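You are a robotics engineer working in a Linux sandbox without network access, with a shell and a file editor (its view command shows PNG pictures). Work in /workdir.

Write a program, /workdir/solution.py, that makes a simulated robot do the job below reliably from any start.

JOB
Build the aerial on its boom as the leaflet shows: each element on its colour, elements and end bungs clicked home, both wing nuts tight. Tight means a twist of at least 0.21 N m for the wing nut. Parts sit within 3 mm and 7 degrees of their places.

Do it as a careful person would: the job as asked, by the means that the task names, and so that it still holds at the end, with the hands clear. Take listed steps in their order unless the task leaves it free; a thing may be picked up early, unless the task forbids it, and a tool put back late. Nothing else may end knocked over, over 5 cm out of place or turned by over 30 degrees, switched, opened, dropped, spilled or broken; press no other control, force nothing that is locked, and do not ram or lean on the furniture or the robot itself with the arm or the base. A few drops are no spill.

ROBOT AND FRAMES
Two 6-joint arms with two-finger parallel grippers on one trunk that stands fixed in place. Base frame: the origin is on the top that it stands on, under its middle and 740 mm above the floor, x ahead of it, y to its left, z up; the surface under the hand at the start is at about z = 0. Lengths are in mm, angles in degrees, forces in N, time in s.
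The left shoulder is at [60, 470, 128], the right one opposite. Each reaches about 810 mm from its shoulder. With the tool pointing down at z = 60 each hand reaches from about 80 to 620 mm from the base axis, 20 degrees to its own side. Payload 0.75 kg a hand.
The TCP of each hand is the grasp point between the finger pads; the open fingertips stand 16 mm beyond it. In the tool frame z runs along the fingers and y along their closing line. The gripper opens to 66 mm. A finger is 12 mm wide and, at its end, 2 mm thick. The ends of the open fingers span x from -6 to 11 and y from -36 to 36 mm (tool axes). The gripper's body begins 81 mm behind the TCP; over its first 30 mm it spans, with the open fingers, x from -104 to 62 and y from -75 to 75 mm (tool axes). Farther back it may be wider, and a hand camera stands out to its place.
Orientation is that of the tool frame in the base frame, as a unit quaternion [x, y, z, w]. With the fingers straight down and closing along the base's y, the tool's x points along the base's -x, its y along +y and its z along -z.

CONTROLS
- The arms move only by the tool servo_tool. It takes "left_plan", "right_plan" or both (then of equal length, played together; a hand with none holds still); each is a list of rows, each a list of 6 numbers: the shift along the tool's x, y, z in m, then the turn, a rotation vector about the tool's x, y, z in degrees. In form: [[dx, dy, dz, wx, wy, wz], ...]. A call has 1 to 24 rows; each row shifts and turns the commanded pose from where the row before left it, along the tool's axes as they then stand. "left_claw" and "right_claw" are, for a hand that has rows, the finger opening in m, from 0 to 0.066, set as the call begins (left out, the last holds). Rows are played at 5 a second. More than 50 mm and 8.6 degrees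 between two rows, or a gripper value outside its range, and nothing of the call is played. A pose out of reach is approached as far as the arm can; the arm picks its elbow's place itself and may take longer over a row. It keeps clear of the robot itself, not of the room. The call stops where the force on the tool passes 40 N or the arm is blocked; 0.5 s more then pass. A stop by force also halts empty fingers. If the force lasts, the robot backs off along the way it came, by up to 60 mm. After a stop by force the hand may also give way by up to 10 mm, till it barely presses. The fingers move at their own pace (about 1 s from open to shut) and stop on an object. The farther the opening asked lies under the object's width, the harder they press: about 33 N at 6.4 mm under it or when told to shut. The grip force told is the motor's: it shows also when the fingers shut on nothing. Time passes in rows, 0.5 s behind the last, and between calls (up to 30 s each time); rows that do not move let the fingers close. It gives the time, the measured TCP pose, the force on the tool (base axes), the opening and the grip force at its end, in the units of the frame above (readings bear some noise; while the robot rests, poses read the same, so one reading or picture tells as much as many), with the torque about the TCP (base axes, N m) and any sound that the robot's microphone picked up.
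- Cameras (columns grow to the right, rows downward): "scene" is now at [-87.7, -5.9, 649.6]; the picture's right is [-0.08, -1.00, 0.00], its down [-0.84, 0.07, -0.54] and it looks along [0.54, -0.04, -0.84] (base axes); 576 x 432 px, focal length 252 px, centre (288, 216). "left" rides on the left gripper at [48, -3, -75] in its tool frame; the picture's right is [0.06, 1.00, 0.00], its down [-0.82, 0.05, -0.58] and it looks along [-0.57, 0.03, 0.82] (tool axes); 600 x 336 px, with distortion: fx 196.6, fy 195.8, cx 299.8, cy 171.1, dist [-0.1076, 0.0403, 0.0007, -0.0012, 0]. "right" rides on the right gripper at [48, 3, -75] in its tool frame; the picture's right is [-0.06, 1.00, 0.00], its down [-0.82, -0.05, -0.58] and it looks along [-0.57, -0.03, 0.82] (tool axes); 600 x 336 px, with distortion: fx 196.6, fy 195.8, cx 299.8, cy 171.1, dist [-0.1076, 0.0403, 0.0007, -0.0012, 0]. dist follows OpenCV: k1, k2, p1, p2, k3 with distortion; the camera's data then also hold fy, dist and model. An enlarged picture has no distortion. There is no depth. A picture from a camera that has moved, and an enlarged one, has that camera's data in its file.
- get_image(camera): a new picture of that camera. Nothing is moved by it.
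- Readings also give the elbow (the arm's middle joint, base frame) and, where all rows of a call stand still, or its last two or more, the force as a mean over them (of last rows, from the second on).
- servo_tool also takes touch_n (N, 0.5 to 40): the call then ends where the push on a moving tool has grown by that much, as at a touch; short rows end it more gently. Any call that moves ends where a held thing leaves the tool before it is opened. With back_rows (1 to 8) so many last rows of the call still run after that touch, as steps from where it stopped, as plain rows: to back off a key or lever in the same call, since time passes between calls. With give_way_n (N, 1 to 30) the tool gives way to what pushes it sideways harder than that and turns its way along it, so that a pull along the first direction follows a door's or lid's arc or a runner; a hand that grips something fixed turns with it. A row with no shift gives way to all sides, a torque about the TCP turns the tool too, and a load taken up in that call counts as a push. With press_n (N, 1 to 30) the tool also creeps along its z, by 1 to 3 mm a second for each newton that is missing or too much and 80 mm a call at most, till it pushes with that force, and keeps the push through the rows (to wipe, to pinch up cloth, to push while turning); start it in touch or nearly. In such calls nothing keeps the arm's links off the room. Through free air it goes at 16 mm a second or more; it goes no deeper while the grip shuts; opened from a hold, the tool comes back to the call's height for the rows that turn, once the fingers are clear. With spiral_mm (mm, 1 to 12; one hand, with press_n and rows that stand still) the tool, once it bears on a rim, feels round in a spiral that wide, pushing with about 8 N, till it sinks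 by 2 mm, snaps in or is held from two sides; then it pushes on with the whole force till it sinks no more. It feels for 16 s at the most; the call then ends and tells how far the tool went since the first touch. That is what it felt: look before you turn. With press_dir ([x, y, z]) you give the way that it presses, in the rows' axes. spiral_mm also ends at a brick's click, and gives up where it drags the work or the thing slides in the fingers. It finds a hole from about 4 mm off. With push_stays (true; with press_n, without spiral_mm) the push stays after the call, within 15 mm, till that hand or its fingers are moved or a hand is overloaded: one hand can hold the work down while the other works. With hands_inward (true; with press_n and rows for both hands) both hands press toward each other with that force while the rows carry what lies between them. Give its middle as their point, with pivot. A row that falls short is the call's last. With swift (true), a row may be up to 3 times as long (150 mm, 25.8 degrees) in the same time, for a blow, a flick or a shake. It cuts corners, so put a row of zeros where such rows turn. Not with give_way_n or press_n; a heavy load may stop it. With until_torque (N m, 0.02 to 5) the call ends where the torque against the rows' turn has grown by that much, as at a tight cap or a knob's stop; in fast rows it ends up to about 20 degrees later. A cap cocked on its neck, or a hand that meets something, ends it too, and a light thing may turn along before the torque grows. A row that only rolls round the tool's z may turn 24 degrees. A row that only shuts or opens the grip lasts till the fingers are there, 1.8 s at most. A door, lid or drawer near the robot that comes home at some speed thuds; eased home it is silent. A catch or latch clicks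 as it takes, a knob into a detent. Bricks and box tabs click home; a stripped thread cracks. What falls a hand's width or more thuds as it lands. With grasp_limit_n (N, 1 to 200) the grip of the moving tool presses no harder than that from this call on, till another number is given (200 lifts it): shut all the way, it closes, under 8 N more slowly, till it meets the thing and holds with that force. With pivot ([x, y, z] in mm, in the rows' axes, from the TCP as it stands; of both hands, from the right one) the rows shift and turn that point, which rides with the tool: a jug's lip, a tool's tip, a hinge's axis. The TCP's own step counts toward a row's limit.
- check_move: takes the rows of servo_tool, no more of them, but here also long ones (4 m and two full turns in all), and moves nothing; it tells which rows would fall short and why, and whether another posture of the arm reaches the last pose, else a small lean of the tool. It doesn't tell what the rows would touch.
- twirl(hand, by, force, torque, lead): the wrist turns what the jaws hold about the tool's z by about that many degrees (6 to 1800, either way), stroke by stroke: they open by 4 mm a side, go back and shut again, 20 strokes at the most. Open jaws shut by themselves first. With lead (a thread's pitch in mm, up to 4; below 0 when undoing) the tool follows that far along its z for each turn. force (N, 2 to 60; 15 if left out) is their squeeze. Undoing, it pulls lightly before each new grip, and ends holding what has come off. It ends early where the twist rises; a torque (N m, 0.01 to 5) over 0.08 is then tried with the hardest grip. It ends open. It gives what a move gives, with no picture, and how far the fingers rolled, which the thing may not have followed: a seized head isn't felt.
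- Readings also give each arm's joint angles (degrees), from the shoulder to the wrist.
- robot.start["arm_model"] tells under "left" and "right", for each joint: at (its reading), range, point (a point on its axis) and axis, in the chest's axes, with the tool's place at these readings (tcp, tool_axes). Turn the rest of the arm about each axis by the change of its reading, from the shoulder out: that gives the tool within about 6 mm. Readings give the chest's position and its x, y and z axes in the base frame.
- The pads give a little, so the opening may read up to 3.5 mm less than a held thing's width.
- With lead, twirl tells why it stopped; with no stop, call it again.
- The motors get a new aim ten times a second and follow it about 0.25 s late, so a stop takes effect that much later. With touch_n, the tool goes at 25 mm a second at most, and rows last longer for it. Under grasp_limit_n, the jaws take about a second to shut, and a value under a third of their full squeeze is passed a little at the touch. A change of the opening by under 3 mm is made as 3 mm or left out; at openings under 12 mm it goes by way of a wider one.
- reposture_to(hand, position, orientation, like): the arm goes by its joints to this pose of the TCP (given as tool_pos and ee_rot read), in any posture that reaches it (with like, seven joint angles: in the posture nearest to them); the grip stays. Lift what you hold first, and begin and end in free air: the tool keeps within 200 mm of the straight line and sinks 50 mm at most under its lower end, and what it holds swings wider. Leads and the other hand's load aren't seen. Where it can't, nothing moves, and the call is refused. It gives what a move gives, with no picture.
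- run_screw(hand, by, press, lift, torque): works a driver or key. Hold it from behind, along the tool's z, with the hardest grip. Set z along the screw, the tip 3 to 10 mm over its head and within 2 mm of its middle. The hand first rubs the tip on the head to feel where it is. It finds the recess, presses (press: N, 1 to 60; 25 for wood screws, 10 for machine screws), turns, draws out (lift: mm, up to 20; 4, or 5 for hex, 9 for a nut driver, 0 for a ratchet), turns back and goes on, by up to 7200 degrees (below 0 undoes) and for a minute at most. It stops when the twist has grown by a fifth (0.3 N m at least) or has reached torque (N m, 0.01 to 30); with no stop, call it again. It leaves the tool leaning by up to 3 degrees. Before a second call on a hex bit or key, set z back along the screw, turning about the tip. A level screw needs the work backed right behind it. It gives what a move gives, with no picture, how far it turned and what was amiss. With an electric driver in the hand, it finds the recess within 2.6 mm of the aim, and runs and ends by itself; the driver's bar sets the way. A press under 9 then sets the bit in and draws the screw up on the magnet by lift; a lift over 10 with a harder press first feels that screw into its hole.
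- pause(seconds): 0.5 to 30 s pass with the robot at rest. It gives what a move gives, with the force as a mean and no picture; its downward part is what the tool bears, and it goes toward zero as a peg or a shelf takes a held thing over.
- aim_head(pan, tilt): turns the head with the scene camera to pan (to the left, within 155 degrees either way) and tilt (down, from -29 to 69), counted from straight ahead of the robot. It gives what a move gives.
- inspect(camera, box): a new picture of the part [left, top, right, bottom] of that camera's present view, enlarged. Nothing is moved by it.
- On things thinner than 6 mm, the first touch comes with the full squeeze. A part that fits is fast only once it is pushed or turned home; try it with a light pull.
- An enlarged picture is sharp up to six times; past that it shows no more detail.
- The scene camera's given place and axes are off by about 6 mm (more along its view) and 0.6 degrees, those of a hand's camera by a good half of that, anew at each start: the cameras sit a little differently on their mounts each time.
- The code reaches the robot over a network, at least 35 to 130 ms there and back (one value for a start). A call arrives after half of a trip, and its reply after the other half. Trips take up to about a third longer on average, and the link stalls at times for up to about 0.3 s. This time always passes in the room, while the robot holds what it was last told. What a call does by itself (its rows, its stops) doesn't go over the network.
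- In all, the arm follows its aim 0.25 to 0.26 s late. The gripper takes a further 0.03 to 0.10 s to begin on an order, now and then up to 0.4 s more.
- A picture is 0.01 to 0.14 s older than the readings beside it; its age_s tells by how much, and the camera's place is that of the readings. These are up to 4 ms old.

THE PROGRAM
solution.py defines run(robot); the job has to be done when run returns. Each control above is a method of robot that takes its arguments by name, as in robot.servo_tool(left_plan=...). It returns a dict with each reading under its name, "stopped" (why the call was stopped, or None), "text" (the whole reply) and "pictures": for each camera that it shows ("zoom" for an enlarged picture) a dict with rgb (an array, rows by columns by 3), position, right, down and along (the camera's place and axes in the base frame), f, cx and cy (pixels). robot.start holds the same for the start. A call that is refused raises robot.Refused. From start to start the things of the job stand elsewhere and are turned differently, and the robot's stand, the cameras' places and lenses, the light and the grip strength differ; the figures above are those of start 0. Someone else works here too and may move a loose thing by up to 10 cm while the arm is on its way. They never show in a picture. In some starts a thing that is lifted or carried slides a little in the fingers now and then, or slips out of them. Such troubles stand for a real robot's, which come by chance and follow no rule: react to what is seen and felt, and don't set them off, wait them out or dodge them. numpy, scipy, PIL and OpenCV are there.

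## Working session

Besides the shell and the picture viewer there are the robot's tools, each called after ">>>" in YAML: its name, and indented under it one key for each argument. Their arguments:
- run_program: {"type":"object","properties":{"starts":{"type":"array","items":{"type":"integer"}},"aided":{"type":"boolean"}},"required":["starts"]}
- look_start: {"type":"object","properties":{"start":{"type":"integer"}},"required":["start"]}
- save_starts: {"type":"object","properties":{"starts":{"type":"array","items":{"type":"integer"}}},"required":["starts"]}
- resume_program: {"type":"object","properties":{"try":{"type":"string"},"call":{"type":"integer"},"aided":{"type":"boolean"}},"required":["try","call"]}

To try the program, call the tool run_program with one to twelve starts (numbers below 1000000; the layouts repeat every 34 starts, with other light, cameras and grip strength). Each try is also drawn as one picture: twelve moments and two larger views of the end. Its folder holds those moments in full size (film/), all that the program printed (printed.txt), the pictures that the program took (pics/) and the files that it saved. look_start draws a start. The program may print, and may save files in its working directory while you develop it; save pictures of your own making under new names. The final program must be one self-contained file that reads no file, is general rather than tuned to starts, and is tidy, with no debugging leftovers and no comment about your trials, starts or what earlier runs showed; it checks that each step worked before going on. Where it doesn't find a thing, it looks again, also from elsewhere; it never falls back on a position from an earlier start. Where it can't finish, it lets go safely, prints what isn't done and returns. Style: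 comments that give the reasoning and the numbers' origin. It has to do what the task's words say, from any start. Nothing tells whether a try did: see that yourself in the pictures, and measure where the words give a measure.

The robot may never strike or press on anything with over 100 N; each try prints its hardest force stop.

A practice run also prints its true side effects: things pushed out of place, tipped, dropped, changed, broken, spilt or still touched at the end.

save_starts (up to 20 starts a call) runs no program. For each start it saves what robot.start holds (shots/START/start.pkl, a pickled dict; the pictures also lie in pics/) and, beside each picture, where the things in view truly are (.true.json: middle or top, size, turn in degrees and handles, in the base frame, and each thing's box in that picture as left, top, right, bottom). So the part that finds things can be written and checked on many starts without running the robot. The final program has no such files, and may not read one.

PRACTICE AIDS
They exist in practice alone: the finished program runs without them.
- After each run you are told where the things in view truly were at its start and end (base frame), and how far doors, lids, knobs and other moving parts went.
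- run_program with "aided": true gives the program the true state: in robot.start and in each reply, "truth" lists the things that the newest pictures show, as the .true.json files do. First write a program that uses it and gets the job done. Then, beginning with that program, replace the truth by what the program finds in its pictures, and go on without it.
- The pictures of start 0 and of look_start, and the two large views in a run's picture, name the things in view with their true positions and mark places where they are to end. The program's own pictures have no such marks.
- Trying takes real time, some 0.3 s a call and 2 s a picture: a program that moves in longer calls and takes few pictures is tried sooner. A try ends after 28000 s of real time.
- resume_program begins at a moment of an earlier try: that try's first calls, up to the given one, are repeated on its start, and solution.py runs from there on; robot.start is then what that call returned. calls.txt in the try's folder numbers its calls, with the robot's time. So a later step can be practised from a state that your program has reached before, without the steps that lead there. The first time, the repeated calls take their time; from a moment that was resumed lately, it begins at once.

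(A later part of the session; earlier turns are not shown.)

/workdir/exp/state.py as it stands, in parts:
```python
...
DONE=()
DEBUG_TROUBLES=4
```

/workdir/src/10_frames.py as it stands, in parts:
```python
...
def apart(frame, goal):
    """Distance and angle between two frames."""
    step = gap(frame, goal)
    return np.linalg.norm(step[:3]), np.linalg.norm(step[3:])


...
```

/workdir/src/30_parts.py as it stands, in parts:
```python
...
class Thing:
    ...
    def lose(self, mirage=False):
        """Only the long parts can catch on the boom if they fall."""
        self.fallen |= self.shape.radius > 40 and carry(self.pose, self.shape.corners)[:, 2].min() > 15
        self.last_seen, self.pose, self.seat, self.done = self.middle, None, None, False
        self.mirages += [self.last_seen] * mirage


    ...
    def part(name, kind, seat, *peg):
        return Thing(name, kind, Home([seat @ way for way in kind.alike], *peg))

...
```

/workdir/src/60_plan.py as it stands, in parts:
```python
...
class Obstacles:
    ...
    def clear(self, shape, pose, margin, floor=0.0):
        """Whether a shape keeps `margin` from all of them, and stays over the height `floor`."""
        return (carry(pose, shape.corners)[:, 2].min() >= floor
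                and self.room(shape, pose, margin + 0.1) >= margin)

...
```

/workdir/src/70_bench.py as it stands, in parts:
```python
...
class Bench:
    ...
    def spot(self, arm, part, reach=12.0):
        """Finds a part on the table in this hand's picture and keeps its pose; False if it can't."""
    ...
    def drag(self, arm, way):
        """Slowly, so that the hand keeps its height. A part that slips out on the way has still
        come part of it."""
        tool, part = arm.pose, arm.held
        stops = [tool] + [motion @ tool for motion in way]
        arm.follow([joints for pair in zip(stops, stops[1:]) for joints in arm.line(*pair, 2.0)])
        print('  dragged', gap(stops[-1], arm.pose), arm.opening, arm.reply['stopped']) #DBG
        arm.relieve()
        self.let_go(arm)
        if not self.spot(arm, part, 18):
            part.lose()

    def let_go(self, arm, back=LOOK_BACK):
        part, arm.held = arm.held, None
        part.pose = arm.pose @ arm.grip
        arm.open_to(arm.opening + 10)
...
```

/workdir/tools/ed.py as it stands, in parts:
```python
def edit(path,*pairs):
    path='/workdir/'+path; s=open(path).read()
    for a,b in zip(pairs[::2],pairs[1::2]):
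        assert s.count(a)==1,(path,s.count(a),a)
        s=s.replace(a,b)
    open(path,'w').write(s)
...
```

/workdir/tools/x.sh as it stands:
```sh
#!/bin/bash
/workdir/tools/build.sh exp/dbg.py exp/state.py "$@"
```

```bash
cd /workdir && cat src/65_survey.py
```

```text
# ---------------------------------------------------------------------------------------------
# Searching: patches of colour tell where a part may be, its edges whether and how it lies there
# ---------------------------------------------------------------------------------------------

# log(red / green) and log(blue / green), less those of the table. Taken so, they stay within
# 0.1 whatever the light and the camera, except that glare takes them up to 40% toward grey.
HUES = {"table": (0, 0), "grey": (-0.15, 0.17), "yellow": (0.03, -0.85), "orange": (0.39, -0.47),
        "red": (0.87, 0.08), "green": (-0.8, -0.34), "blue": (-0.52, 0.73)}
HUE_OF = {"brass": "yellow", "steel": "grey", "white": "grey", "black": "grey"}
# What the arms can reach of the table, in patches that each make a picture of 1 mm a pixel.
PATCHES = [box(xs, ys, (0, 20)) for xs in ((-40, 310), (270, 700))
           for ys in ((-740, -300), (-340, 120), (80, 540))]
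TABLE_GRID = np.array(list(itertools.product(range(0, 701, 10), range(-620, 461, 10), [0.0])))


def paint_masks(view):
    """For each paint, which pixels have it."""
    logs = np.log(cv2.GaussianBlur(view.rgb.astype(np.float32), (0, 0), 1) + 8)
    tones = np.dstack([logs[..., 0] - logs[..., 1], logs[..., 2] - logs[..., 1], logs.mean(2)])
    columns, rows = view.project(TABLE_GRID[view.shows(TABLE_GRID)]).astype(int).T
    tones -= np.median(tones[rows, columns], 0) if len(rows) else tones     # no table, no hues
    hues = np.array(list(HUES.values()), np.float32)
    paled = np.vstack([hues[:2], 0.7 * hues[2:] + 0.3 * hues[1]])
    nearest = np.argmin([((tones[..., :2] - hue) ** 2).sum(2) for hue in (*hues, *paled)], 0)
    masks = {hue: nearest % len(hues) == k for k, hue in enumerate(HUES)}
    masks.update({paint: masks[hue] for paint, hue in HUE_OF.items()})
    masks.update(white=masks["grey"] & (tones[..., 2] > 0.1),
                 black=masks["grey"] & (tones[..., 2] < -0.4))
    return {paint: mask.astype(np.float32) for paint, mask in masks.items()}


def patches_of(views, paint, height=10.0):
    """Places where a paint fills most of a square of 11 mm amid the table, the fullest first."""
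    found = []
    for view in views:
        view.masks = view.masks or paint_masks(view)
        side = max(3, round(11 * view.scale(view.on_plane(view.size / 2, height))))
        full = cv2.GaussianBlur(cv2.blur(view.masks[paint], (side, side)), (0, 0), side / 3)
        amid = cv2.blur(view.masks["table"], (7 * side, 7 * side)) > 0.25
        peak = full >= cv2.dilate(full, np.ones((2 * side, 2 * side)))
        rows, columns = np.nonzero(peak & amid & (full > 0.35))
        points = view.on_plane(np.column_stack([columns, rows]), height)
        shown = view.shows(points, border=side)
        found += zip(full[rows, columns][shown], points[shown])
    kept = []
    for _, point in sorted(found, key=lambda patch: -patch[0]):
        within = any(((point > patch.min(0)) & (point < patch.max(0)))[:2].all() for patch in PATCHES)
        if (within and ROBOT_FEET.distance(np.array([(*point[:2], 5)]))[0] > 0
                and all(np.linalg.norm(point - other) > 14 for other in kept)):
            kept.append(point)
    return kept


def painted_share(views, part, pose):
    """How much of the part's main solid, were it at this pose, has the hue it should have.

    None if less than half of it would be in sight."""
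    points, paint, samples = carry(pose, part.kind.core), part.shape.paints[0], []
    for view in views:
        view.masks = view.masks or paint_masks(view)
        columns, rows = view.project(points[view.shows(points)]).astype(int).T
        samples.append(view.masks[HUE_OF.get(paint, paint)][rows, columns])
    samples = max(samples, key=len)
    return samples.mean() if len(samples) > len(points) / 2 else None


def recognise(view, part, point, reach=5):
    """Tries a part in every way it can rest, with its main solid where a patch was seen."""
    kind, guesses = part.kind, []
    step = np.clip(np.degrees(7 / kind.shape.radius), 4, 15)      # 7 mm at its ends
    for rest in part.rests:
        span = 360 / (len(kind.alike) if abs(rest[2, 2]) > 0.9 else 1)
        for yaw in np.arange(0, span, step):
            pose = turn(z=yaw) @ rest
            body = carry(pose, kind.core.mean(0))
            at = view.on_plane(view.project(point), body[2])
            guesses.append(shift(*at - body) @ pose)
    reach += 0.4 * np.ptp(kind.core, axis=0).max()
    fit = locate([view], part.shape, guesses, reach, part.spread, keep=8 + len(guesses) // 100,
                 restarts=0)
    # With its turn known, a second look sorts out the near ties between parallel edges.
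    again = locate([view], part.shape, [fit.pose if part.fallen else laid_flat(fit.pose, kind)], 14,
                   part.spread, restarts=2 * (fit.support > 0.25))
    return best([fit, again])


def laid_flat(pose, kind=None):
    """The nearest pose that rests on the table."""
    rests = [np.eye(4)] if kind is None else [r @ way for r in kind.rests for way in kind.alike]
    rest = max(rests, key=lambda rest: rest[2, :3] @ pose[2, :3])
    about = pose[:3, :3] @ rest[:3, :3].T
    flat = turn(z=np.degrees(np.arctan2(about[1, 0] - about[0, 1], about[0, 0] + about[1, 1]))) @ rest
    middle = np.zeros(3) if kind is None else kind.shape.middle
    return shift(*(carry(pose, middle) - carry(flat, middle))[:2]) @ flat


class Head:
    """The scene camera. `error` is how it sits on its mount, which the boom shows."""

    def __init__(self, robot):
        self.robot, self.error, self.lens = robot, np.eye(4), None

    def aim(self, pan, tilt):
        self.robot.aim_head(pan=pan, tilt=tilt)
        self.lens = self.robot.get_image(camera="scene")["pictures"]["scene"]

    def picture_of(self, points):
        box = framing(self.lens, View(self.lens).frame @ self.error, points)
        view = View(self.robot.inspect(camera="scene", box=box)["pictures"]["zoom"])
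        view.frame = view.frame @ self.error
        view.blockers = [(ROBOT_FEET, np.eye(4), 0.0)]
        return view


def find_boom(head, views, stand):
    """The pose of the boom in its cradle, found by the row of its bands."""
    colours = ("red", "yellow", "green", "blue")
    rows = []
    for points in itertools.product(*(patches_of(views, c, 41.0)[:5] for c in colours)):
        run = points[-1] - points[0]
        pose = shift(*points[0][:2]) @ turn(z=np.degrees(np.arctan2(run[1], run[0])))
        pose = pose @ shift(-BANDS["red"])
        misses = carry(pose, [(BANDS[c], 0, 41) for c in colours]) - points
        rows.append((np.linalg.norm(misses, axis=1).max(), pose))
    miss, pose = min(rows, key=lambda row: row[0], default=(np.inf, None))
    if miss > 15:
        return None
    view = head.picture_of(carry(pose, box(540, 120, (0, 90))))
    # The boom lies anywhere on the table; the camera is off by 6 mm and 0.6 degrees.
    lever = leverage(carry(pose, stand.middle) - view.eye)
    spread = (lever @ np.diag(np.square((6, 6, 8, .6, .6, .6))) @ lever.T
              + np.diag(np.square((10, 10, 0, 0, 0, 3))))
    guesses = [pose @ shift(70) @ turn(z=yaw) @ shift(-70) for yaw in np.arange(-4, 4.1, 1)]
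    fit = locate([view], stand, guesses, 10, spread)
    debug_view(view, [(stand, fit.pose)], 'stand %.2f' % fit.support); print('stand', fit.support, gap(laid_flat(fit.pose), fit.pose)) #DBG
    if fit.support < 0.35:
        return None
    correction = inv(view.frame) @ laid_flat(fit.pose) @ inv(fit.pose) @ view.frame
    head.error = head.error @ correction
    for other in views:
        other.frame = other.frame @ correction
    return laid_flat(fit.pose)


def find_leaflet(head, leaflet):
    """The leaflet is where its front would be white all along its foot, with table round that."""
    view = head.picture_of(box((380, 760), (-450, 350), (0, 280)))
    masks = paint_masks(view)
    poses = np.array([shift(x, y) @ turn(z=yaw) for x in range(440, 761, 10)
                      for y in range(-400, 301, 14) for yaw in range(-30, 31, 3)])
    score = 0
    for paint, inset in (("white", 12), ("table", -12)):
        rim = [(y, inset) for y in range(-195, 196, 30)]
        rim += [(s * (210 - inset), z) for s in SIDES for z in range(15, 76, 15)]
        rim = np.array([(96 * (z / 265 - 1), y, z, 1) for y, z in rim])
        pixels = view.project((poses[:, :3] @ rim.T).transpose(0, 2, 1))
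        columns, rows = np.clip(pixels, 0, view.size - 1).astype(int).T
        score = score + cv2.GaussianBlur(masks[paint], (0, 0), 3)[rows, columns].mean(0) / 2
    pose = poses[np.argmax(score)]
    fit = refine([view], leaflet.shape, pose, pose, (8, 8, 1, .2, .2, 2), (12, 6, 3))
    debug_view(view, [(leaflet.shape, fit.pose)], 'leaflet %.2f' % fit.support); print('leaflet', round(score.max(), 2), round(fit.support, 2), fit.pose[:2, 3], gap(pose, fit.pose)) #DBG
    return laid_flat(fit.pose) if score.max() > 0.7 else None


def search(camera, views, wanted, others):
    """Looks for the `wanted` parts among the patches that `others` don't account for."""
    known = [(thing.shape, thing.pose) for thing in others if thing.pose is not None]

    def accounted_for(point):
        return any(shape.hides(carry(inv(pose), [point]), carry(inv(pose), views[0].eye), 4.0)[0]
                   for shape, pose in known)

    def on_table(point, radius):
        """Whether there is table all round; the clutter beyond its edge has shapes of any kind."""
        round_it = ring(point * (1, 1, 0), UP, radius, 32)
        round_it = round_it[[not accounted_for(other) for other in round_it]]
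        view = max(views, key=lambda view: view.shows(round_it).sum())
        columns, rows = view.project(round_it[view.shows(round_it)]).astype(int).T
        return view.masks["table"][rows, columns].sum() >= 0.6 * len(rows)

    # A bit of a large part can look like a small one, and a bung like a wing nut.
    for part in sorted(wanted, key=lambda part: ("nut" in part.name, -part.shape.radius)):
        likeliest, top_score = None, 0.36       # true fits score over 0.45, chance ones under 0.3
        points = patches_of(views, part.shape.paints[0])
        if part.last_seen is not None:          # what is moved or dropped doesn't go far
            points.sort(key=lambda point: np.linalg.norm(point - part.last_seen))
        for point in points:
            if (accounted_for(point) or part.shape.radius < 40 and not on_table(point, 36)
                    or part.fallen and np.linalg.norm((point - part.last_seen)[:2]) > 220
                    or any(np.linalg.norm(point - other) < 20 for other in part.mirages)):
                continue
            size = 2 * min(part.shape.radius + 15, 110)
            view = camera.picture_of(point + box(size, size, (-10, part.shape.high[2])))
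            view.blockers += [(shape, pose, 1.5) for shape, pose in known]
            fit = recognise(view, part, point)
            score = fit.support * (painted_share([view], part, fit.pose) or 0)
            debug_view(view, [(part.shape, fit.pose)], '%s %.2f %.2f' % (part.name, fit.support, score)); print('  search', part.name, point[:2].round(), round(fit.support, 2), round(score, 2)) #DBG
            if score > top_score:
                likeliest, top_score = fit.pose, score
            if score > (0.45 if part.fallen else 0.55):
                break
        if likeliest is None:
            continue
        known.append((part.shape, likeliest))
        part.pose = likeliest
        if not part.fallen:                     # the table tells the depth better than the picture
            pixel = views[0].project(part.middle)
            part.pose = laid_flat(likeliest, part.kind)
            part.pose = shift(*views[0].on_plane(pixel, part.middle[2]) - part.middle) @ part.pose
```

```bash
cd /workdir && cat src/40_view.py
```

```text
# ---------------------------------------------------------------------------------------------
# Seeing: a shape's pose is found by laying its edges on the edges in a picture
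# ---------------------------------------------------------------------------------------------

class View:
    """An enlarged picture (these have no distortion) with its camera."""

    def __init__(self, picture, blockers=()):
        self.rgb = np.asarray(picture["rgb"])
        self.size = np.array(self.rgb.shape[1::-1])
        self.focal = np.array([picture["f"], picture.get("fy", picture["f"])])
        self.centre = np.array([picture["cx"], picture["cy"]]) - 0.5    # in array indices
        axes = np.column_stack([picture[k] for k in ("right", "down", "along")])
        self.frame = shift(*picture["position"])
        self.frame[:3, :3] = Rotation.from_matrix(axes).as_matrix()
        self.blockers = list(blockers)          # (shape, pose, margin) of what may be in the way
        self.slopes, self.masks = {}, None      # worked out when first needed

    @property
    def eye(self):
        return self.frame[:3, 3]

    def project(self, points):
        local = (np.asarray(points, float) - self.eye) @ self.frame[:3, :3]
        return self.centre + self.focal * local[..., :2] / np.maximum(local[..., 2:], 1e-3)

    def rays(self, pixels):
        flat = (np.asarray(pixels, float) - self.centre) / self.focal
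        return np.concatenate([flat, np.ones_like(flat[..., :1])], -1) @ self.frame[:3, :3].T

    def on_plane(self, pixels, height):
        rays = self.rays(pixels)
        return self.eye + rays * (height - self.eye[2]) / np.minimum(rays[..., 2:], -1e-3)

    def scale(self, point):
        """Pixels to the mm at a point."""
        return self.focal[0] / max((point - self.eye) @ self.frame[:3, 2], 10.0)

    def shows(self, points, border=3):
        pixels = self.project(points)
        seen = ((pixels > border) & (pixels < self.size - 1 - border)).all(1)
        for shape, pose, margin in self.blockers:
            back = inv(pose)
            seen[seen] = ~shape.hides(carry(back, points[seen]), carry(back, self.eye), margin)
        return seen

    def slope(self, blur):
        """Gradients along the columns and rows: three of colour, and one of brownness.

        Those of colour are taken over the local brightness, so edges on black parts count too."""
        if blur not in self.slopes:
            image = cv2.GaussianBlur(self.rgb.astype(np.float32), (0, 0), blur)
            grey = cv2.transform(image, np.full((1, 3), 1 / 3))
            level = cv2.GaussianBlur(grey, (0, 0), 3 * blur) + 25
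            # Shadows change the grey level alone, so the two colour differences weigh more.
            mixed = cv2.transform(image, np.array([[.33, .33, .33], [1.2, -1.2, 0], [.7, .7, -1.4]]))
            layers = cv2.merge([mixed, (image[..., 0] - image[..., 2]) / (grey + 25)])
            gain = cv2.merge([1 / level] * 3 + [np.ones_like(level)])
            self.slopes[blur] = [cv2.Sobel(layers, cv2.CV_32F, *d, scale=blur / 8) * gain
                                 for d in ((1, 0), (0, 1))]
        return self.slopes[blur]


def framing(lens, camera, points, widest=1.0):
    """The box for the closest picture that takes in these points, five times enlarged at most."""
    local = carry(inv(camera), points)
    flat = local[:, :2] / np.maximum(local[:, 2:], 20)
    squares = np.minimum((flat ** 2).sum(1, keepdims=True), 2.0)
    k1, k2 = lens.get("dist", (0, 0))[:2]
    flat = flat * (1 + k1 * squares + k2 * squares ** 2)
    size = np.array(lens["rgb"].shape[1::-1])
    pixels = np.clip(flat * lens["f"] + (lens["cx"], lens["cy"]), 0, size)
    half = size / 2 * np.clip((np.ptp(pixels, axis=0) / size).max(), 1 / 5, widest)
    centre = np.clip((pixels.min(0) + pixels.max(0)) / 2, half, size - half)
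    return [int(round(edge)) for edge in np.r_[centre - half, centre + half]]


class Outline:
    """The points of a shape's edges that a view should show, with their normals in the picture."""

    def __init__(self, view, shape, pose, spacing=4.0, limit=600):
        eye = carry(inv(pose), view.eye)
        distance = max(np.linalg.norm(np.clip(eye, shape.low, shape.high) - eye), 40.0)
        edge, share = shape.edge_points(eye, spacing * distance / view.focal[0])
        a, b = shape.corners[shape.ends[edge]].transpose(1, 0, 2)
        points = a + share[:, None] * (b - a)
        keep = np.flatnonzero(view.shows(carry(pose, points)))
        stride = len(keep) // (2 * limit) + 1
        keep = keep[::stride]
        keep = keep[~shape.hides(points[keep], eye)]
        self.view, self.edge, self.share, self.points = view, edge[keep], share[keep], points[keep]
        self.shape, self.pose, self.glossy = shape, pose, shape.glossy[self.edge]
        self.pixels = view.project(carry(pose, self.points))
        run = (b - a)[keep] / np.linalg.norm((b - a)[keep], axis=1)[:, None]
        tangent = view.project(carry(pose, self.points + 0.1 * run)) - self.pixels
        self.normals = tangent[:, ::-1] * [1, -1] / (np.linalg.norm(tangent, axis=1)[:, None] + 1e-9)
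        # Edges that fall together in the picture, as those of a face seen edge on, count as one.
        crowd = cKDTree(self.pixels).query_ball_point(self.pixels, spacing / 2, return_length=True)
        self.counts, self.stride = 1 / crowd, stride

    def __len__(self):
        return len(self.points)

    def sureness(self):
        """How surely each point shows. A crease may lie between two faces that are lit alike,
        and from close by a rod mirrors the table out to its outline."""
        view, back = self.view, inv(self.pose)
        beside = np.vstack([self.pixels + 2 * side * self.normals for side in SIDES])
        covered = self.shape.hides(carry(back, view.eye + 2000 * view.rays(beside)),
                                   carry(back, view.eye), 0.0)
        scale = view.scale(carry(self.pose, self.points.mean(0)))
        return (self.stride * self.counts * np.where(covered.reshape(2, -1).all(0), 0.4, 1.0)
                * np.where(self.glossy, min(1.0, scale ** -1.5), 1.0))

    def contrast(self, pixels, blur):
        """How strong an edge runs the way of each point's own, at a row of pixels for each point.

        Also how far to trust it: a rod's highlights look like edges, but its true outline is
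        told from them by the change from brown to grey."""
        u, v = (np.ascontiguousarray(pixels[..., k], np.float32) for k in (0, 1))
        du, dv = (cv2.remap(g, u, v, cv2.INTER_LINEAR) for g in self.view.slope(blur))
        nu, nv = (self.normals[:, k, None, None].astype(np.float32) for k in (0, 1))
        across, along = du * nu + dv * nv, du * nv - dv * nu
        across, along, brown = (np.sqrt(np.einsum("ijk,ijk->ij", g, g))
                                for g in (across[..., :3], along[..., :3], across[..., 3:]))
        trust = np.where(self.glossy[:, None], 0.15 + 0.85 * edge_weight(1.5 * brown), 1.0)
        return np.maximum(across - 1.5 * along, 0), trust

    def edges_near(self, reach, blur):
        """For each point the four strongest edges on its normal: their offsets and weights."""
        steps = np.arange(-reach - 1, reach + 2)
        line = self.pixels[:, None] + steps[:, None] * self.normals[:, None]
        profile, trust = self.contrast(line, blur)
        left, middle, right = profile[:, :-2], profile[:, 1:-1], profile[:, 2:]
        peaks = np.where((middle >= left) & (middle > right), middle, 0)
        offsets = steps[1:-1] + 0.5 * (left - right) / np.minimum(left - 2 * middle + right, -1e-6)
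        weights = edge_weight(peaks) * trust[:, 1:-1]
        strongest = np.argsort(-weights, 1)[:, :4]
        return (np.take_along_axis(offsets, strongest, 1).clip(-reach, reach),
                np.take_along_axis(weights, strongest, 1))


def edge_weight(contrast):
    """0 for the grain of a picture (under 0.01), near 1 for any real border (over 0.06)."""
    return contrast ** 2 / (contrast ** 2 + 0.03 ** 2)


# `support` is the share of the shape's visible edges that the pictures bear out. `evidence` is
# their length beyond what chance gives, so it doesn't favour a pose that hides the shape. `weight`
# is what the pictures alone tell of the pose of its middle, as an inverse covariance.
Fit = collections.namedtuple("Fit", "pose support evidence weight")
CHANCE = 0.3


def best(fits):
    return max(fits, key=lambda fit: fit.evidence)


def beats(fit, other, margin):
    return fit.evidence > other.evidence + margin * abs(other.evidence)


def refine(views, shape, pose, prior, spread, reaches=(10, 5, 3)):
    """Least squares on the edges, held to `prior` by `spread`: six deviations or a covariance."""
    pivot = shift(*shape.middle)
    stiffness = np.linalg.inv(spread if np.ndim(spread) == 2 else np.diag(np.square(spread)))
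    for reach in reaches:
        lines = [o for o in (Outline(v, shape, pose) for v in views) if len(o)]
        if sum(map(len, lines)) < 12:
            return Fit(pose, 0.0, -99.0, np.zeros((6, 6)))
        found = [o.edges_near(reach, 1.0 if reach < 8 else 1.5) for o in lines]
        for width in np.geomspace(reach / 2, max(reach / 5, 0.7), 5):
            middle = pose @ pivot
            normal, pull = stiffness.copy(), stiffness @ gap(middle, prior @ pivot)
            votes = []
            for o, (offsets, weights) in zip(lines, found):
                points = carry(pose, o.points)
                moved = ((o.view.project(points) - o.pixels) * o.normals).sum(1)
                misses = offsets - moved[:, None]
                fits = weights * np.exp(-0.5 * (misses / width) ** 2)
                pick = np.arange(len(o)), fits.argmax(1)
                local = (points - o.view.eye) @ o.view.frame[:3, :3]
                sideways = o.normals * o.view.focal / local[:, 2:]
                inward = -(sideways * local[:, :2]).sum(1) / local[:, 2]
                by_shift = np.column_stack([sideways, inward]) @ o.view.frame[:3, :3].T
                rates = np.hstack([by_shift, np.radians(np.cross(points - middle[:3, 3], by_shift))])
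                # Neighbouring points err together: about ten of them count as one measurement.
                weighed = rates.T * fits[pick] * o.counts / (10 * width ** 2)
                normal += weighed @ rates
                pull += weighed @ misses[pick]
                votes.append((weights * np.exp(-0.5 * (misses / 1.2) ** 2)).max(1))
            pose = nudge(middle, np.linalg.solve(normal, pull)) @ inv(pivot)
    votes, sureness = np.concatenate(votes), np.concatenate([o.sureness() for o in lines])
    return Fit(pose, np.average(votes, weights=sureness), (votes - CHANCE) @ sureness,
               normal - stiffness)


def slide(view, shape, pose, reach, count=1):
    """Moves a pose across the view to where its edges fit best, by up to `reach` mm (one number,
    or one for the columns and one for the rows).

    Gives up to `count` such places as (score, pose): parallel edges make for near ties."""
    outline = Outline(view, shape, pose, limit=150)
    if len(outline) < 8:
        return [(0.0, pose)]
    scale = view.scale(carry(pose, shape.middle))
    stride = max(2.0, np.max(reach) * scale / 22)
    lines = [np.arange(-n, n + 1) * stride for n in np.ceil(np.ones(2) * reach * scale / stride)]
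    steps = np.stack(np.meshgrid(*lines), -1).reshape(-1, 2)
    blur = 1.5 if stride < 3 else 2.5 if stride < 6 else 4.0
    contrast, trust = outline.contrast(outline.pixels[:, None] + steps, blur)
    score = np.average(edge_weight(contrast / 2) * trust, 0, outline.counts).astype(np.float32)
    highest_near = cv2.dilate(score.reshape(len(lines[1]), -1), np.ones((7, 7))).ravel()
    peaks = np.flatnonzero(score >= highest_near)
    return [(score[k], shift(*view.frame[:3, :2] @ steps[k] / scale) @ pose)
            for k in peaks[np.argsort(-score[peaks])][:count]]


def locate(views, shape, guesses, reach, spread, keep=4, restarts=3):
    """The best fit from any of the guessed poses, each up to `reach` mm off.

    `spread` gives the deviations that are left after sliding, or is a function of the pose."""
    view, middle = views[0], shift(*shape.middle)
    close = view.scale(carry(guesses[0], shape.middle)) > 3

    def best_of(poses, reaches):
        return best(refine(views, shape, pose, pose, spread(pose) if callable(spread) else spread,
                           reaches) for pose in poses)

    slid = [found for guess in guesses for found in slide(view, shape, guess, reach, 3)]
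    fit = best_of([pose for _, pose in sorted(slid, key=lambda found: -found[0])[:keep]],
                  (16, 8, 4, 3) if close else (7, 5, 3, 2))
    # An edge may have caught on its neighbour; the true pose then lies a few mm to one side.
    for _ in range(restarts):
        level = min(guesses, key=lambda guess: apart(guess, fit.pose)[1]).copy() @ middle
        level[:3, 3] = carry(fit.pose, shape.middle)
        steps = ring((0, 0, 0), view.frame[:3, 2], 3.0, 6)
        other = best_of([shift(*step) @ fit.pose for step in steps] + [level @ inv(middle)],
                        (8, 4, 3) if close else (5, 3, 2))
        if not beats(other, fit, 0.03):
            break
        fit = other
    return fit
```

```bash
cd /workdir && python3 - <<'E'
import sys; sys.path.insert(0,'/workdir/tools')
from ed import *
edit('src/70_bench.py','''        tool, part = arm.pose, arm.held
        stops =''','''        tool, part, start = arm.pose, arm.held, arm.held.pose
        stops =''','''        if not self.spot(arm, part, 18):
            part.lose()

    def let_go''','''        if not self.spot(arm, part, 18):
            part.lose()
        elif apart(start, part.pose)[0] > 4:
            part.tries.clear()

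    def let_go''')
E
sed -i 's/DEBUG_TROUBLES=4/DEBUG_TROUBLES=6/' exp/state.py; tools/x.sh; rm -rf /tmp/src_060; cp -r src /tmp/src_060
```

```text
2640 solution.py
```

>>> run_program:
  starts: [72,79,80,81,83,84,85,86,71,75,78,87]

```text
start 72: the program ran to its end; ended at 2698 s after 1484 calls; force stops 0; side effects: none; picture: runs/060_start72/film.png
truly, at the start (base frame, mm): 
truly, at the end (base frame, mm): loop dipole middle [378.0, 61.0, 45.0], turned 90.0 degrees; brass matching block middle [378.0, 61.0, 57.0], turned -180.0 degrees; orange rain cover middle [377.0, 61.0, 60.0], turned -90.0 degrees; three-rod reflector middle [378.0, 160.0, 78.0], turned -90.0 degrees; red element middle [378.0, -6.0, 48.0], turned -90.0 degrees; yellow element middle [378.0, -53.0, 48.0], turned -90.0 degrees; green element middle [378.0, -100.0, 48.0], turned -90.0 degrees; blue element middle [378.0, -147.0, 48.0], turned -90.0 degrees; white element middle [377.0, -194.0, 48.0], turned 90.0 degrees; wing nut middle [378.0, 177.0, 57.0], turned 44.0 degrees; wing nut middle [378.0, 62.0, 79.0], turned -25.0 degrees; black end bung middle [378.0, 236.0, 37.0], turned 180.0 degrees; black end bung middle [377.0, -249.0, 37.0], turned 0.0 degrees
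] yaw 35 [0. 0.]
  stroke 159.0 False [-1.15 -1.11  0.  ] [-0.53  1.17 -2.04 -0.29 -0.52  0.14]
[v275]  nut [0.77] [-183.61    1.25   53.33] yaw 32 [ 0. -0.]
  stroke 160.0 False [-1.25 -1.19  0.  ] [ 0.15 -0.62  1.65 -0.05 -0.32 -0.28]
[v276]  nut [0.75] [-182.7    -0.12   52.65] yaw 30 [0. 0.]
  stroke 159.0 False [ 0.12 -1.08  0.  ] [-0.92 -0.24  1.03 -0.41 -0.63 -0.08]
[v277]  nut [0.73] [-182.96    0.61   52.22] yaw 30 [0. 0.]
  stroke 160.0 False [-0.6  -1.04  0.  ] [-1.52  1.02 -1.35 -0.41 -0.46  0.16]
[v278]  nut [0.78] [-183.24    1.35   52.19] yaw 32 [ 0. -0.]
  stroke 159.0 False [-1.36 -1.05  0.  ] [-0.86  0.66  1.38 -0.05 -0.46 -0.27]
[v279]  nut [0.77] [-183.71    0.05   51.83] yaw 30 [ 0. -0.]
  stroke 160.0 False [-0.06 -1.14  0.  ] [ 0.05 -0.65  1.05 -0.04 -0.31 -0.23]
[v280]  nut [0.72] [-182.9    -0.11   51.41] yaw 29 [-0. -0.]
  stroke 160.0 False [ 0.12 -1.08  0.  ] [-0.62  0.17  1.66 -0.42 -0.6   0.02]
[v281]  nut [0.78] [-182.68    0.48   51.09] yaw 31 [ 0. -0.]
  stroke 159.0 False [-0.48 -0.98  0.  ] [-0.31 -0.    1.29 -0.41 -0.62 -0.01]
[v282]  nut [0.75] [-183.31    0.48   50.81] yaw 29 [ 0. -0.]
  stroke 159.0 False [-0.47 -1.    0.  ] [-0.62  0.3   1.16 -0.3  -0.65 -0.09]
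[v283]  nut [0.77] [-183.2     0.8    50.39] yaw 31 [-0. -0.]
  stroke 101.0 True [-0.79 -1.    0.  ] [-0.69 -0.99  1.97 -0.51 -0.66 -0.06]
[v284]  nut [0.69] [-184.25    0.38   50.31] yaw -87 [ 0. -0.]
   squeezed 11.9 [-0.65  0.62  0.05  0.07  0.2  -0.11] [ 0.59 -0.56  1.98]
   twist -30 0.02 11.9 [-0.5   1.1   9.59] [-0.35  1.74 -0.06  0.14  0.1  -0.19]
   twist -20 0.11 11.9 [-1.74  1.14  4.43] [-2.11  1.14  0.33  0.18  0.12  0.69]
   twist -12 0.15 11.9 [-1.86  0.73  3.16] [-1.94  1.17  0.11 -0.06  0.13  0.85]
   twist -6 0.16 11.9 [-1.53  0.48  3.29] [-1.33  1.18  0.04 -0.15  0.22  1.09]
   twist 0 0.18 12.2 [-1.05 -0.34  2.24] [-1.31  1.26  0.13 -0.11  0.03  1.62]
   twist 6 0.24 12.2 [-1.96  0.48  2.86] [-0.68  1.28  0.27 -0.18  0.22  1.44]
   twist 12 0.27 12.5 [-0.71 -0.51  0.98] [-0.74  1.26  0.33 -0.08 -0.11  1.55]
   twist 18 0.28 12.5 [-0.47 -0.88  1.17] [-0.57  1.37  0.23  0.   -0.05  1.93]
   twist 24 0.35 12.5 [-1.47  0.45  1.59] [-0.48  1.41  0.24  0.26  0.3   2.46]
   twist 30 0.35 12.5 [-0.48 -1.27  1.41] [-0.75  1.81  0.19  0.09 -0.08  2.33]
   twist 36 0.43 12.5 [-0.78 -0.51  1.8 ] [-0.59  2.02  0.06  0.01 -0.02  2.75]
[v285]  nut [0.72] [-183.18   -1.46   50.22] yaw 44 [-0.  0.]
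STATE 1484 wall 2873 cpu 341 sim 2698
The aerial is built.

start 79: the program ran to its end; ended at 2741 s after 1531 calls; force stops 0; side effects: none; picture: runs/060_start79/film.png
truly, at the start (base frame, mm): 
truly, at the end (base frame, mm): loop dipole middle [378.0, -42.0, 45.0], turned -90.0 degrees; brass matching block middle [378.0, -41.0, 57.0], turned 180.0 degrees; orange rain cover middle [378.0, -41.0, 60.0], turned 179.0 degrees; three-rod reflector middle [378.0, 56.0, 78.0], turned -90.0 degrees; red element middle [378.0, -110.0, 48.0], turned 90.0 degrees; yellow element middle [378.0, -157.0, 48.0], turned -90.0 degrees; green element middle [378.0, -204.0, 48.0], turned -90.0 degrees; blue element middle [378.0, -251.0, 48.0], turned 90.0 degrees; white element middle [377.0, -298.0, 48.0], turned -90.0 degrees; wing nut middle [378.0, -42.0, 80.0], turned -159.0 degrees; wing nut middle [379.0, 73.0, 57.0], turned -142.0 degrees; black end bung middle [377.0, -352.0, 37.0], turned 0.0 degrees; black end bung middle [379.0, 132.0, 37.0], turned 0.0 degrees; tool block middle [368.0, 770.0, 35.0], turned 0.0 degrees
0.44  0.15 -0.35]
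[v273]  nut [0.69] [-182.16    0.78   51.75] yaw 18 [-0.  0.]
  stroke 159.0 False [-0.76 -0.8   0.  ] [-2.3   0.86 -0.36 -0.2  -0.17 -0.1 ]
[v274]  nut [0.7] [-182.61    0.98   51.63] yaw 19 [-0.  0.]
  stroke 159.0 False [-0.98 -0.68  0.  ] [-1.    0.34 -0.84 -0.09 -0.21 -0.17]
[v275]  nut [0.69] [-181.78    0.97   51.29] yaw 21 [0. 0.]
  stroke 160.0 False [-0.98 -0.4   0.  ] [-0.11  0.7   1.82 -0.1  -0.17 -0.21]
[v276]  nut [0.68] [-182.87    0.18   51.26] yaw 17 [-0.  0.]
  stroke 159.0 False [-0.18 -0.33  0.  ] [-1.31  0.26  0.85  0.01 -0.25 -0.44]
[v277]  nut [0.68] [-182.46    0.87   50.87] yaw 18 [-0.  0.]
  stroke 159.0 False [-0.85 -0.19  0.  ] [-0.91  1.22 -1.16 -0.18 -0.06 -0.12]
[v278]  nut [0.71] [-183.55    1.01   50.8 ] yaw 21 [-0.  0.]
  stroke 159.0 False [-1.   -0.26  0.  ] [-0.81  1.35 -0.99 -0.2  -0.19 -0.11]
[v279]  nut [0.72] [-182.87    1.     50.1 ] yaw 21 [-0.  0.]
  stroke 160.0 False [-0.99 -0.19  0.  ] [-1.13  0.5  -1.29  0.18  0.59 -0.17]
[v280]  nut [0.76] [-183.12    1.27   50.1 ] yaw 19 [-0.  0.]
  stroke 160.0 False [-1.24 -0.18  0.  ] [-1.28  1.08  1.32 -0.54 -0.68 -0.2 ]
[v281]  nut [0.73] [-183.06    1.24   49.48] yaw 18 [-0.  0.]
  stroke 89.0 True [-1.21 -0.15  0.  ] [-1.5   0.38  1.45  0.03  0.15 -0.34]
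[v282]  nut [0.71] [-184.75    0.7    49.6 ] yaw -87 [ 0. -0.]
   squeezed 12.2 [-0.25  0.28 -0.19 -0.03 -0.14  0.05] [-0.48  0.11  3.08]
   twist -30 0.02 12.0 [-0.61  0.58  3.72] [-0.06  0.73 -0.19  0.15 -0.02 -0.05]
   twist -20 0.13 12.0 [-1.58  1.66  4.47] [-1.38  0.71  0.48  0.1   0.23  0.7 ]
   twist -12 0.13 12.0 [-2.73  2.35  3.32] [-1.38  0.69  0.52  0.15  0.3   0.74]
   twist -6 0.19 12.2 [-2.19  1.29  3.33] [-1.05  0.6   0.34  0.2   0.24  0.91]
   twist 0 0.19 12.2 [-1.71  1.31  2.6 ] [-0.3   0.56  0.26  0.09  0.12  1.03]
   twist 6 0.17 12.4 [-1.01  0.67  2.09] [-0.15  0.54  0.18  0.01  0.12  0.78]
   twist 12 0.24 12.4 [-2.15  1.3   3.01] [-0.28  0.66  0.39 -0.    0.37  1.31]
   twist 18 0.28 12.7 [-1.44  0.3   2.48] [-0.08  0.82  0.3   0.04  0.36  1.57]
   twist 24 0.34 12.7 [-2.56  1.04  2.97] [ 0.44  0.91  0.2  -0.03  0.12  1.83]
   twist 30 0.36 12.9 [-2.54  1.95  2.78] [0.57 1.23 0.19 0.18 0.17 2.08]
   twist 36 0.39 12.9 [-1.71  0.5   1.42] [ 1.05  1.08 -0.01  0.36  0.36  2.6 ]
   twist 42 0.44 12.9 [-2.54  1.81  3.06] [ 1.36  1.14 -0.11  0.16  0.35  2.48]
[v283]  nut [0.71] [-183.09   -0.26   49.52] yaw 38 [-0.    0.01]
STATE 1531 wall 2921 cpu 332 sim 2741
The aerial is built.

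start 80: the program ran to its end; ended at 2888 s after 1625 calls; force stops 0; side effects: none; picture: runs/060_start80/film.png
truly, at the start (base frame, mm): 
truly, at the end (base frame, mm): loop dipole middle [327.0, 106.0, 45.0], turned -90.0 degrees; brass matching block middle [327.0, 105.0, 57.0], turned -90.0 degrees; orange rain cover middle [327.0, 106.0, 60.0], turned -180.0 degrees; three-rod reflector middle [328.0, 204.0, 78.0], turned -90.0 degrees; red element middle [328.0, 38.0, 48.0], turned -90.0 degrees; yellow element middle [328.0, -9.0, 48.0], turned -90.0 degrees; green element middle [328.0, -56.0, 48.0], turned -90.0 degrees; blue element middle [328.0, -103.0, 48.0], turned 90.0 degrees; white element middle [328.0, -150.0, 48.0], turned -90.0 degrees; wing nut middle [328.0, 106.0, 80.0], turned 154.0 degrees; wing nut middle [328.0, 221.0, 57.0], turned 153.0 degrees; black end bung middle [328.0, -204.0, 37.0], turned 0.0 degrees; black end bung middle [328.0, 280.0, 37.0], turned -180.0 degrees
0.08  1.01  0.1   0.1   0.13]
[v294]  nut [0.68] [-183.59    1.06   52.38] yaw 29 [0.01 0.  ]
  stroke 160.0 False [-1.14  0.06 -0.  ] [-0.47  0.5   1.02 -0.15  0.    0.48]
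[v295]  nut [0.67] [-183.67    1.4    52.27] yaw 29 [0.01 0.  ]
  stroke 160.0 False [-1.46 -0.03  0.  ] [ 1.05  0.33  1.03 -0.27  0.04  0.79]
[v296]  nut [0.69] [-183.82    0.84   51.93] yaw 27 [0.01 0.  ]
  stroke 160.0 False [-0.89 -0.16  0.  ] [-0.2  -0.91  2.85  0.05 -0.25  0.04]
[v297]  nut [0.67] [-182.49    1.23   51.91] yaw 28 [0.01 0.  ]
  stroke 160.0 False [-1.28 -0.02  0.  ] [-0.58  0.37  0.88  0.07  0.03  0.3 ]
[v298]  nut [0.67] [-183.33    1.12   51.72] yaw 28 [0.01 0.  ]
  stroke 160.0 False [-1.17 -0.04  0.  ] [-0.2   1.96  0.17  0.44  0.2   0.28]
[v299]  nut [0.66] [-183.33    1.93   51.09] yaw 31 [0.01 0.  ]
  stroke 158.0 True [-1.97 -0.07  0.  ] [-0.68  0.66 -0.    0.24  0.2   0.33]
[v300]  nut [0.66] [-183.61    1.8    50.71] yaw 34 [0.01 0.  ]
   squeezed 12.0 [-0.15  0.66  0.04  0.13 -0.21 -0.18] [ 1.23 -0.98  1.55]
   twist -30 0.07 12.0 [ 2.32 -0.22  6.92] [ 1.59  0.81 -0.06  0.13 -0.21 -0.18]
   twist -20 0.08 12.0 [-0.5  -0.33  2.76] [-1.6   0.63  0.93 -0.22  0.    0.97]
   twist -12 0.13 12.1 [-1.96  1.38  3.55] [-1.75  0.63  1.06 -0.04  0.31  1.08]
   twist -6 0.15 12.3 [-1.64  0.06  3.41] [-1.98  0.59  1.19 -0.24  0.15  1.31]
   twist 0 0.26 12.0 [-2.84  1.48  6.84] [-1.64  0.77  1.62 -0.12  0.18  1.38]
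   twist 6 0.25 8.8 [-2.    2.05  7.09] [-0.34  1.48  2.82 -0.45 -0.19  1.68]
[v301]  nut [0.58 0.41 0.4 ] [-182.5    -1.08   50.77] yaw 13 [-0.  0.]
   squeezed 12.0 [ 0.24  0.76 -0.11  0.26 -0.24  0.32] [-0.78  1.02  0.07]
   twist -30 0.02 12.0 [-0.57  1.13  1.72] [-0.83  0.84 -0.15  0.03 -0.04  0.05]
   twist -20 0.13 12.1 [-0.61  0.96  2.7 ] [-0.69  0.77 -0.16 -0.1   0.17  0.49]
   twist -12 0.18 12.2 [-0.23  0.99  3.23] [-0.6   0.88 -0.18 -0.13  0.07  0.77]
   twist -6 0.23 12.3 [0.01 0.76 3.33] [-0.36  0.91 -0.24 -0.38 -0.04  0.95]
   twist 0 0.27 12.3 [ 0.71 -0.22  1.15] [-0.15  1.13 -0.09 -0.19  0.22  1.17]
   twist 6 0.35 12.7 [ 1.33 -0.34  2.06] [-0.31  1.04 -0.12 -0.25 -0.19  1.44]
   twist 12 0.38 13.1 [ 0.56 -0.22  1.43] [ 0.33  0.39  0.23 -0.02  0.21  1.31]
   twist 18 0.4 13.3 [ 1.85 -1.74  1.  ] [ 1.13 -0.08  0.39 -0.43 -0.21  1.48]
   twist 24 0.42 13.4 [ 2.96 -2.37  0.77] [ 1.6  -0.44  0.43 -0.48 -0.52  1.88]
[v302]  nut [0.57 0.37 0.52] [-184.71   -1.86   50.88] yaw -28 [0. 0.]
STATE 1625 wall 3002 cpu 359 sim 2888
The aerial is built.

start 81: the program ran to its end; ended at 2811 s after 1482 calls; force stops 0; side effects: none; picture: runs/060_start81/film.png
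truly, at the start (base frame, mm): 
truly, at the end (base frame, mm): loop dipole middle [329.0, 5.0, 45.0], turned 90.0 degrees; orange rain cover middle [328.0, 4.0, 60.0], turned 90.0 degrees; three-rod reflector middle [329.0, 103.0, 78.0], turned -90.0 degrees; red element middle [328.0, -63.0, 48.0], turned -90.0 degrees; yellow element middle [328.0, -110.0, 48.0], turned 90.0 degrees; green element middle [328.0, -157.0, 48.0], turned 90.0 degrees; blue element middle [328.0, -204.0, 48.0], turned 90.0 degrees; white element middle [328.0, -251.0, 48.0], turned -90.0 degrees; wing nut middle [328.0, 5.0, 80.0], turned -110.0 degrees; wing nut middle [329.0, 120.0, 57.0], turned 40.0 degrees; black end bung middle [329.0, 179.0, 37.0], turned 180.0 degrees; black end bung middle [327.0, -305.0, 37.0], turned 180.0 degrees; tool block middle [318.0, 820.0, 35.0], turned 0.0 degrees
.93   54.11] yaw 19 [0. 0.]
  stroke 160.0 False [-1.95 -0.34  0.  ] [-0.31  1.26 -1.02 -0.14  0.02  0.13]
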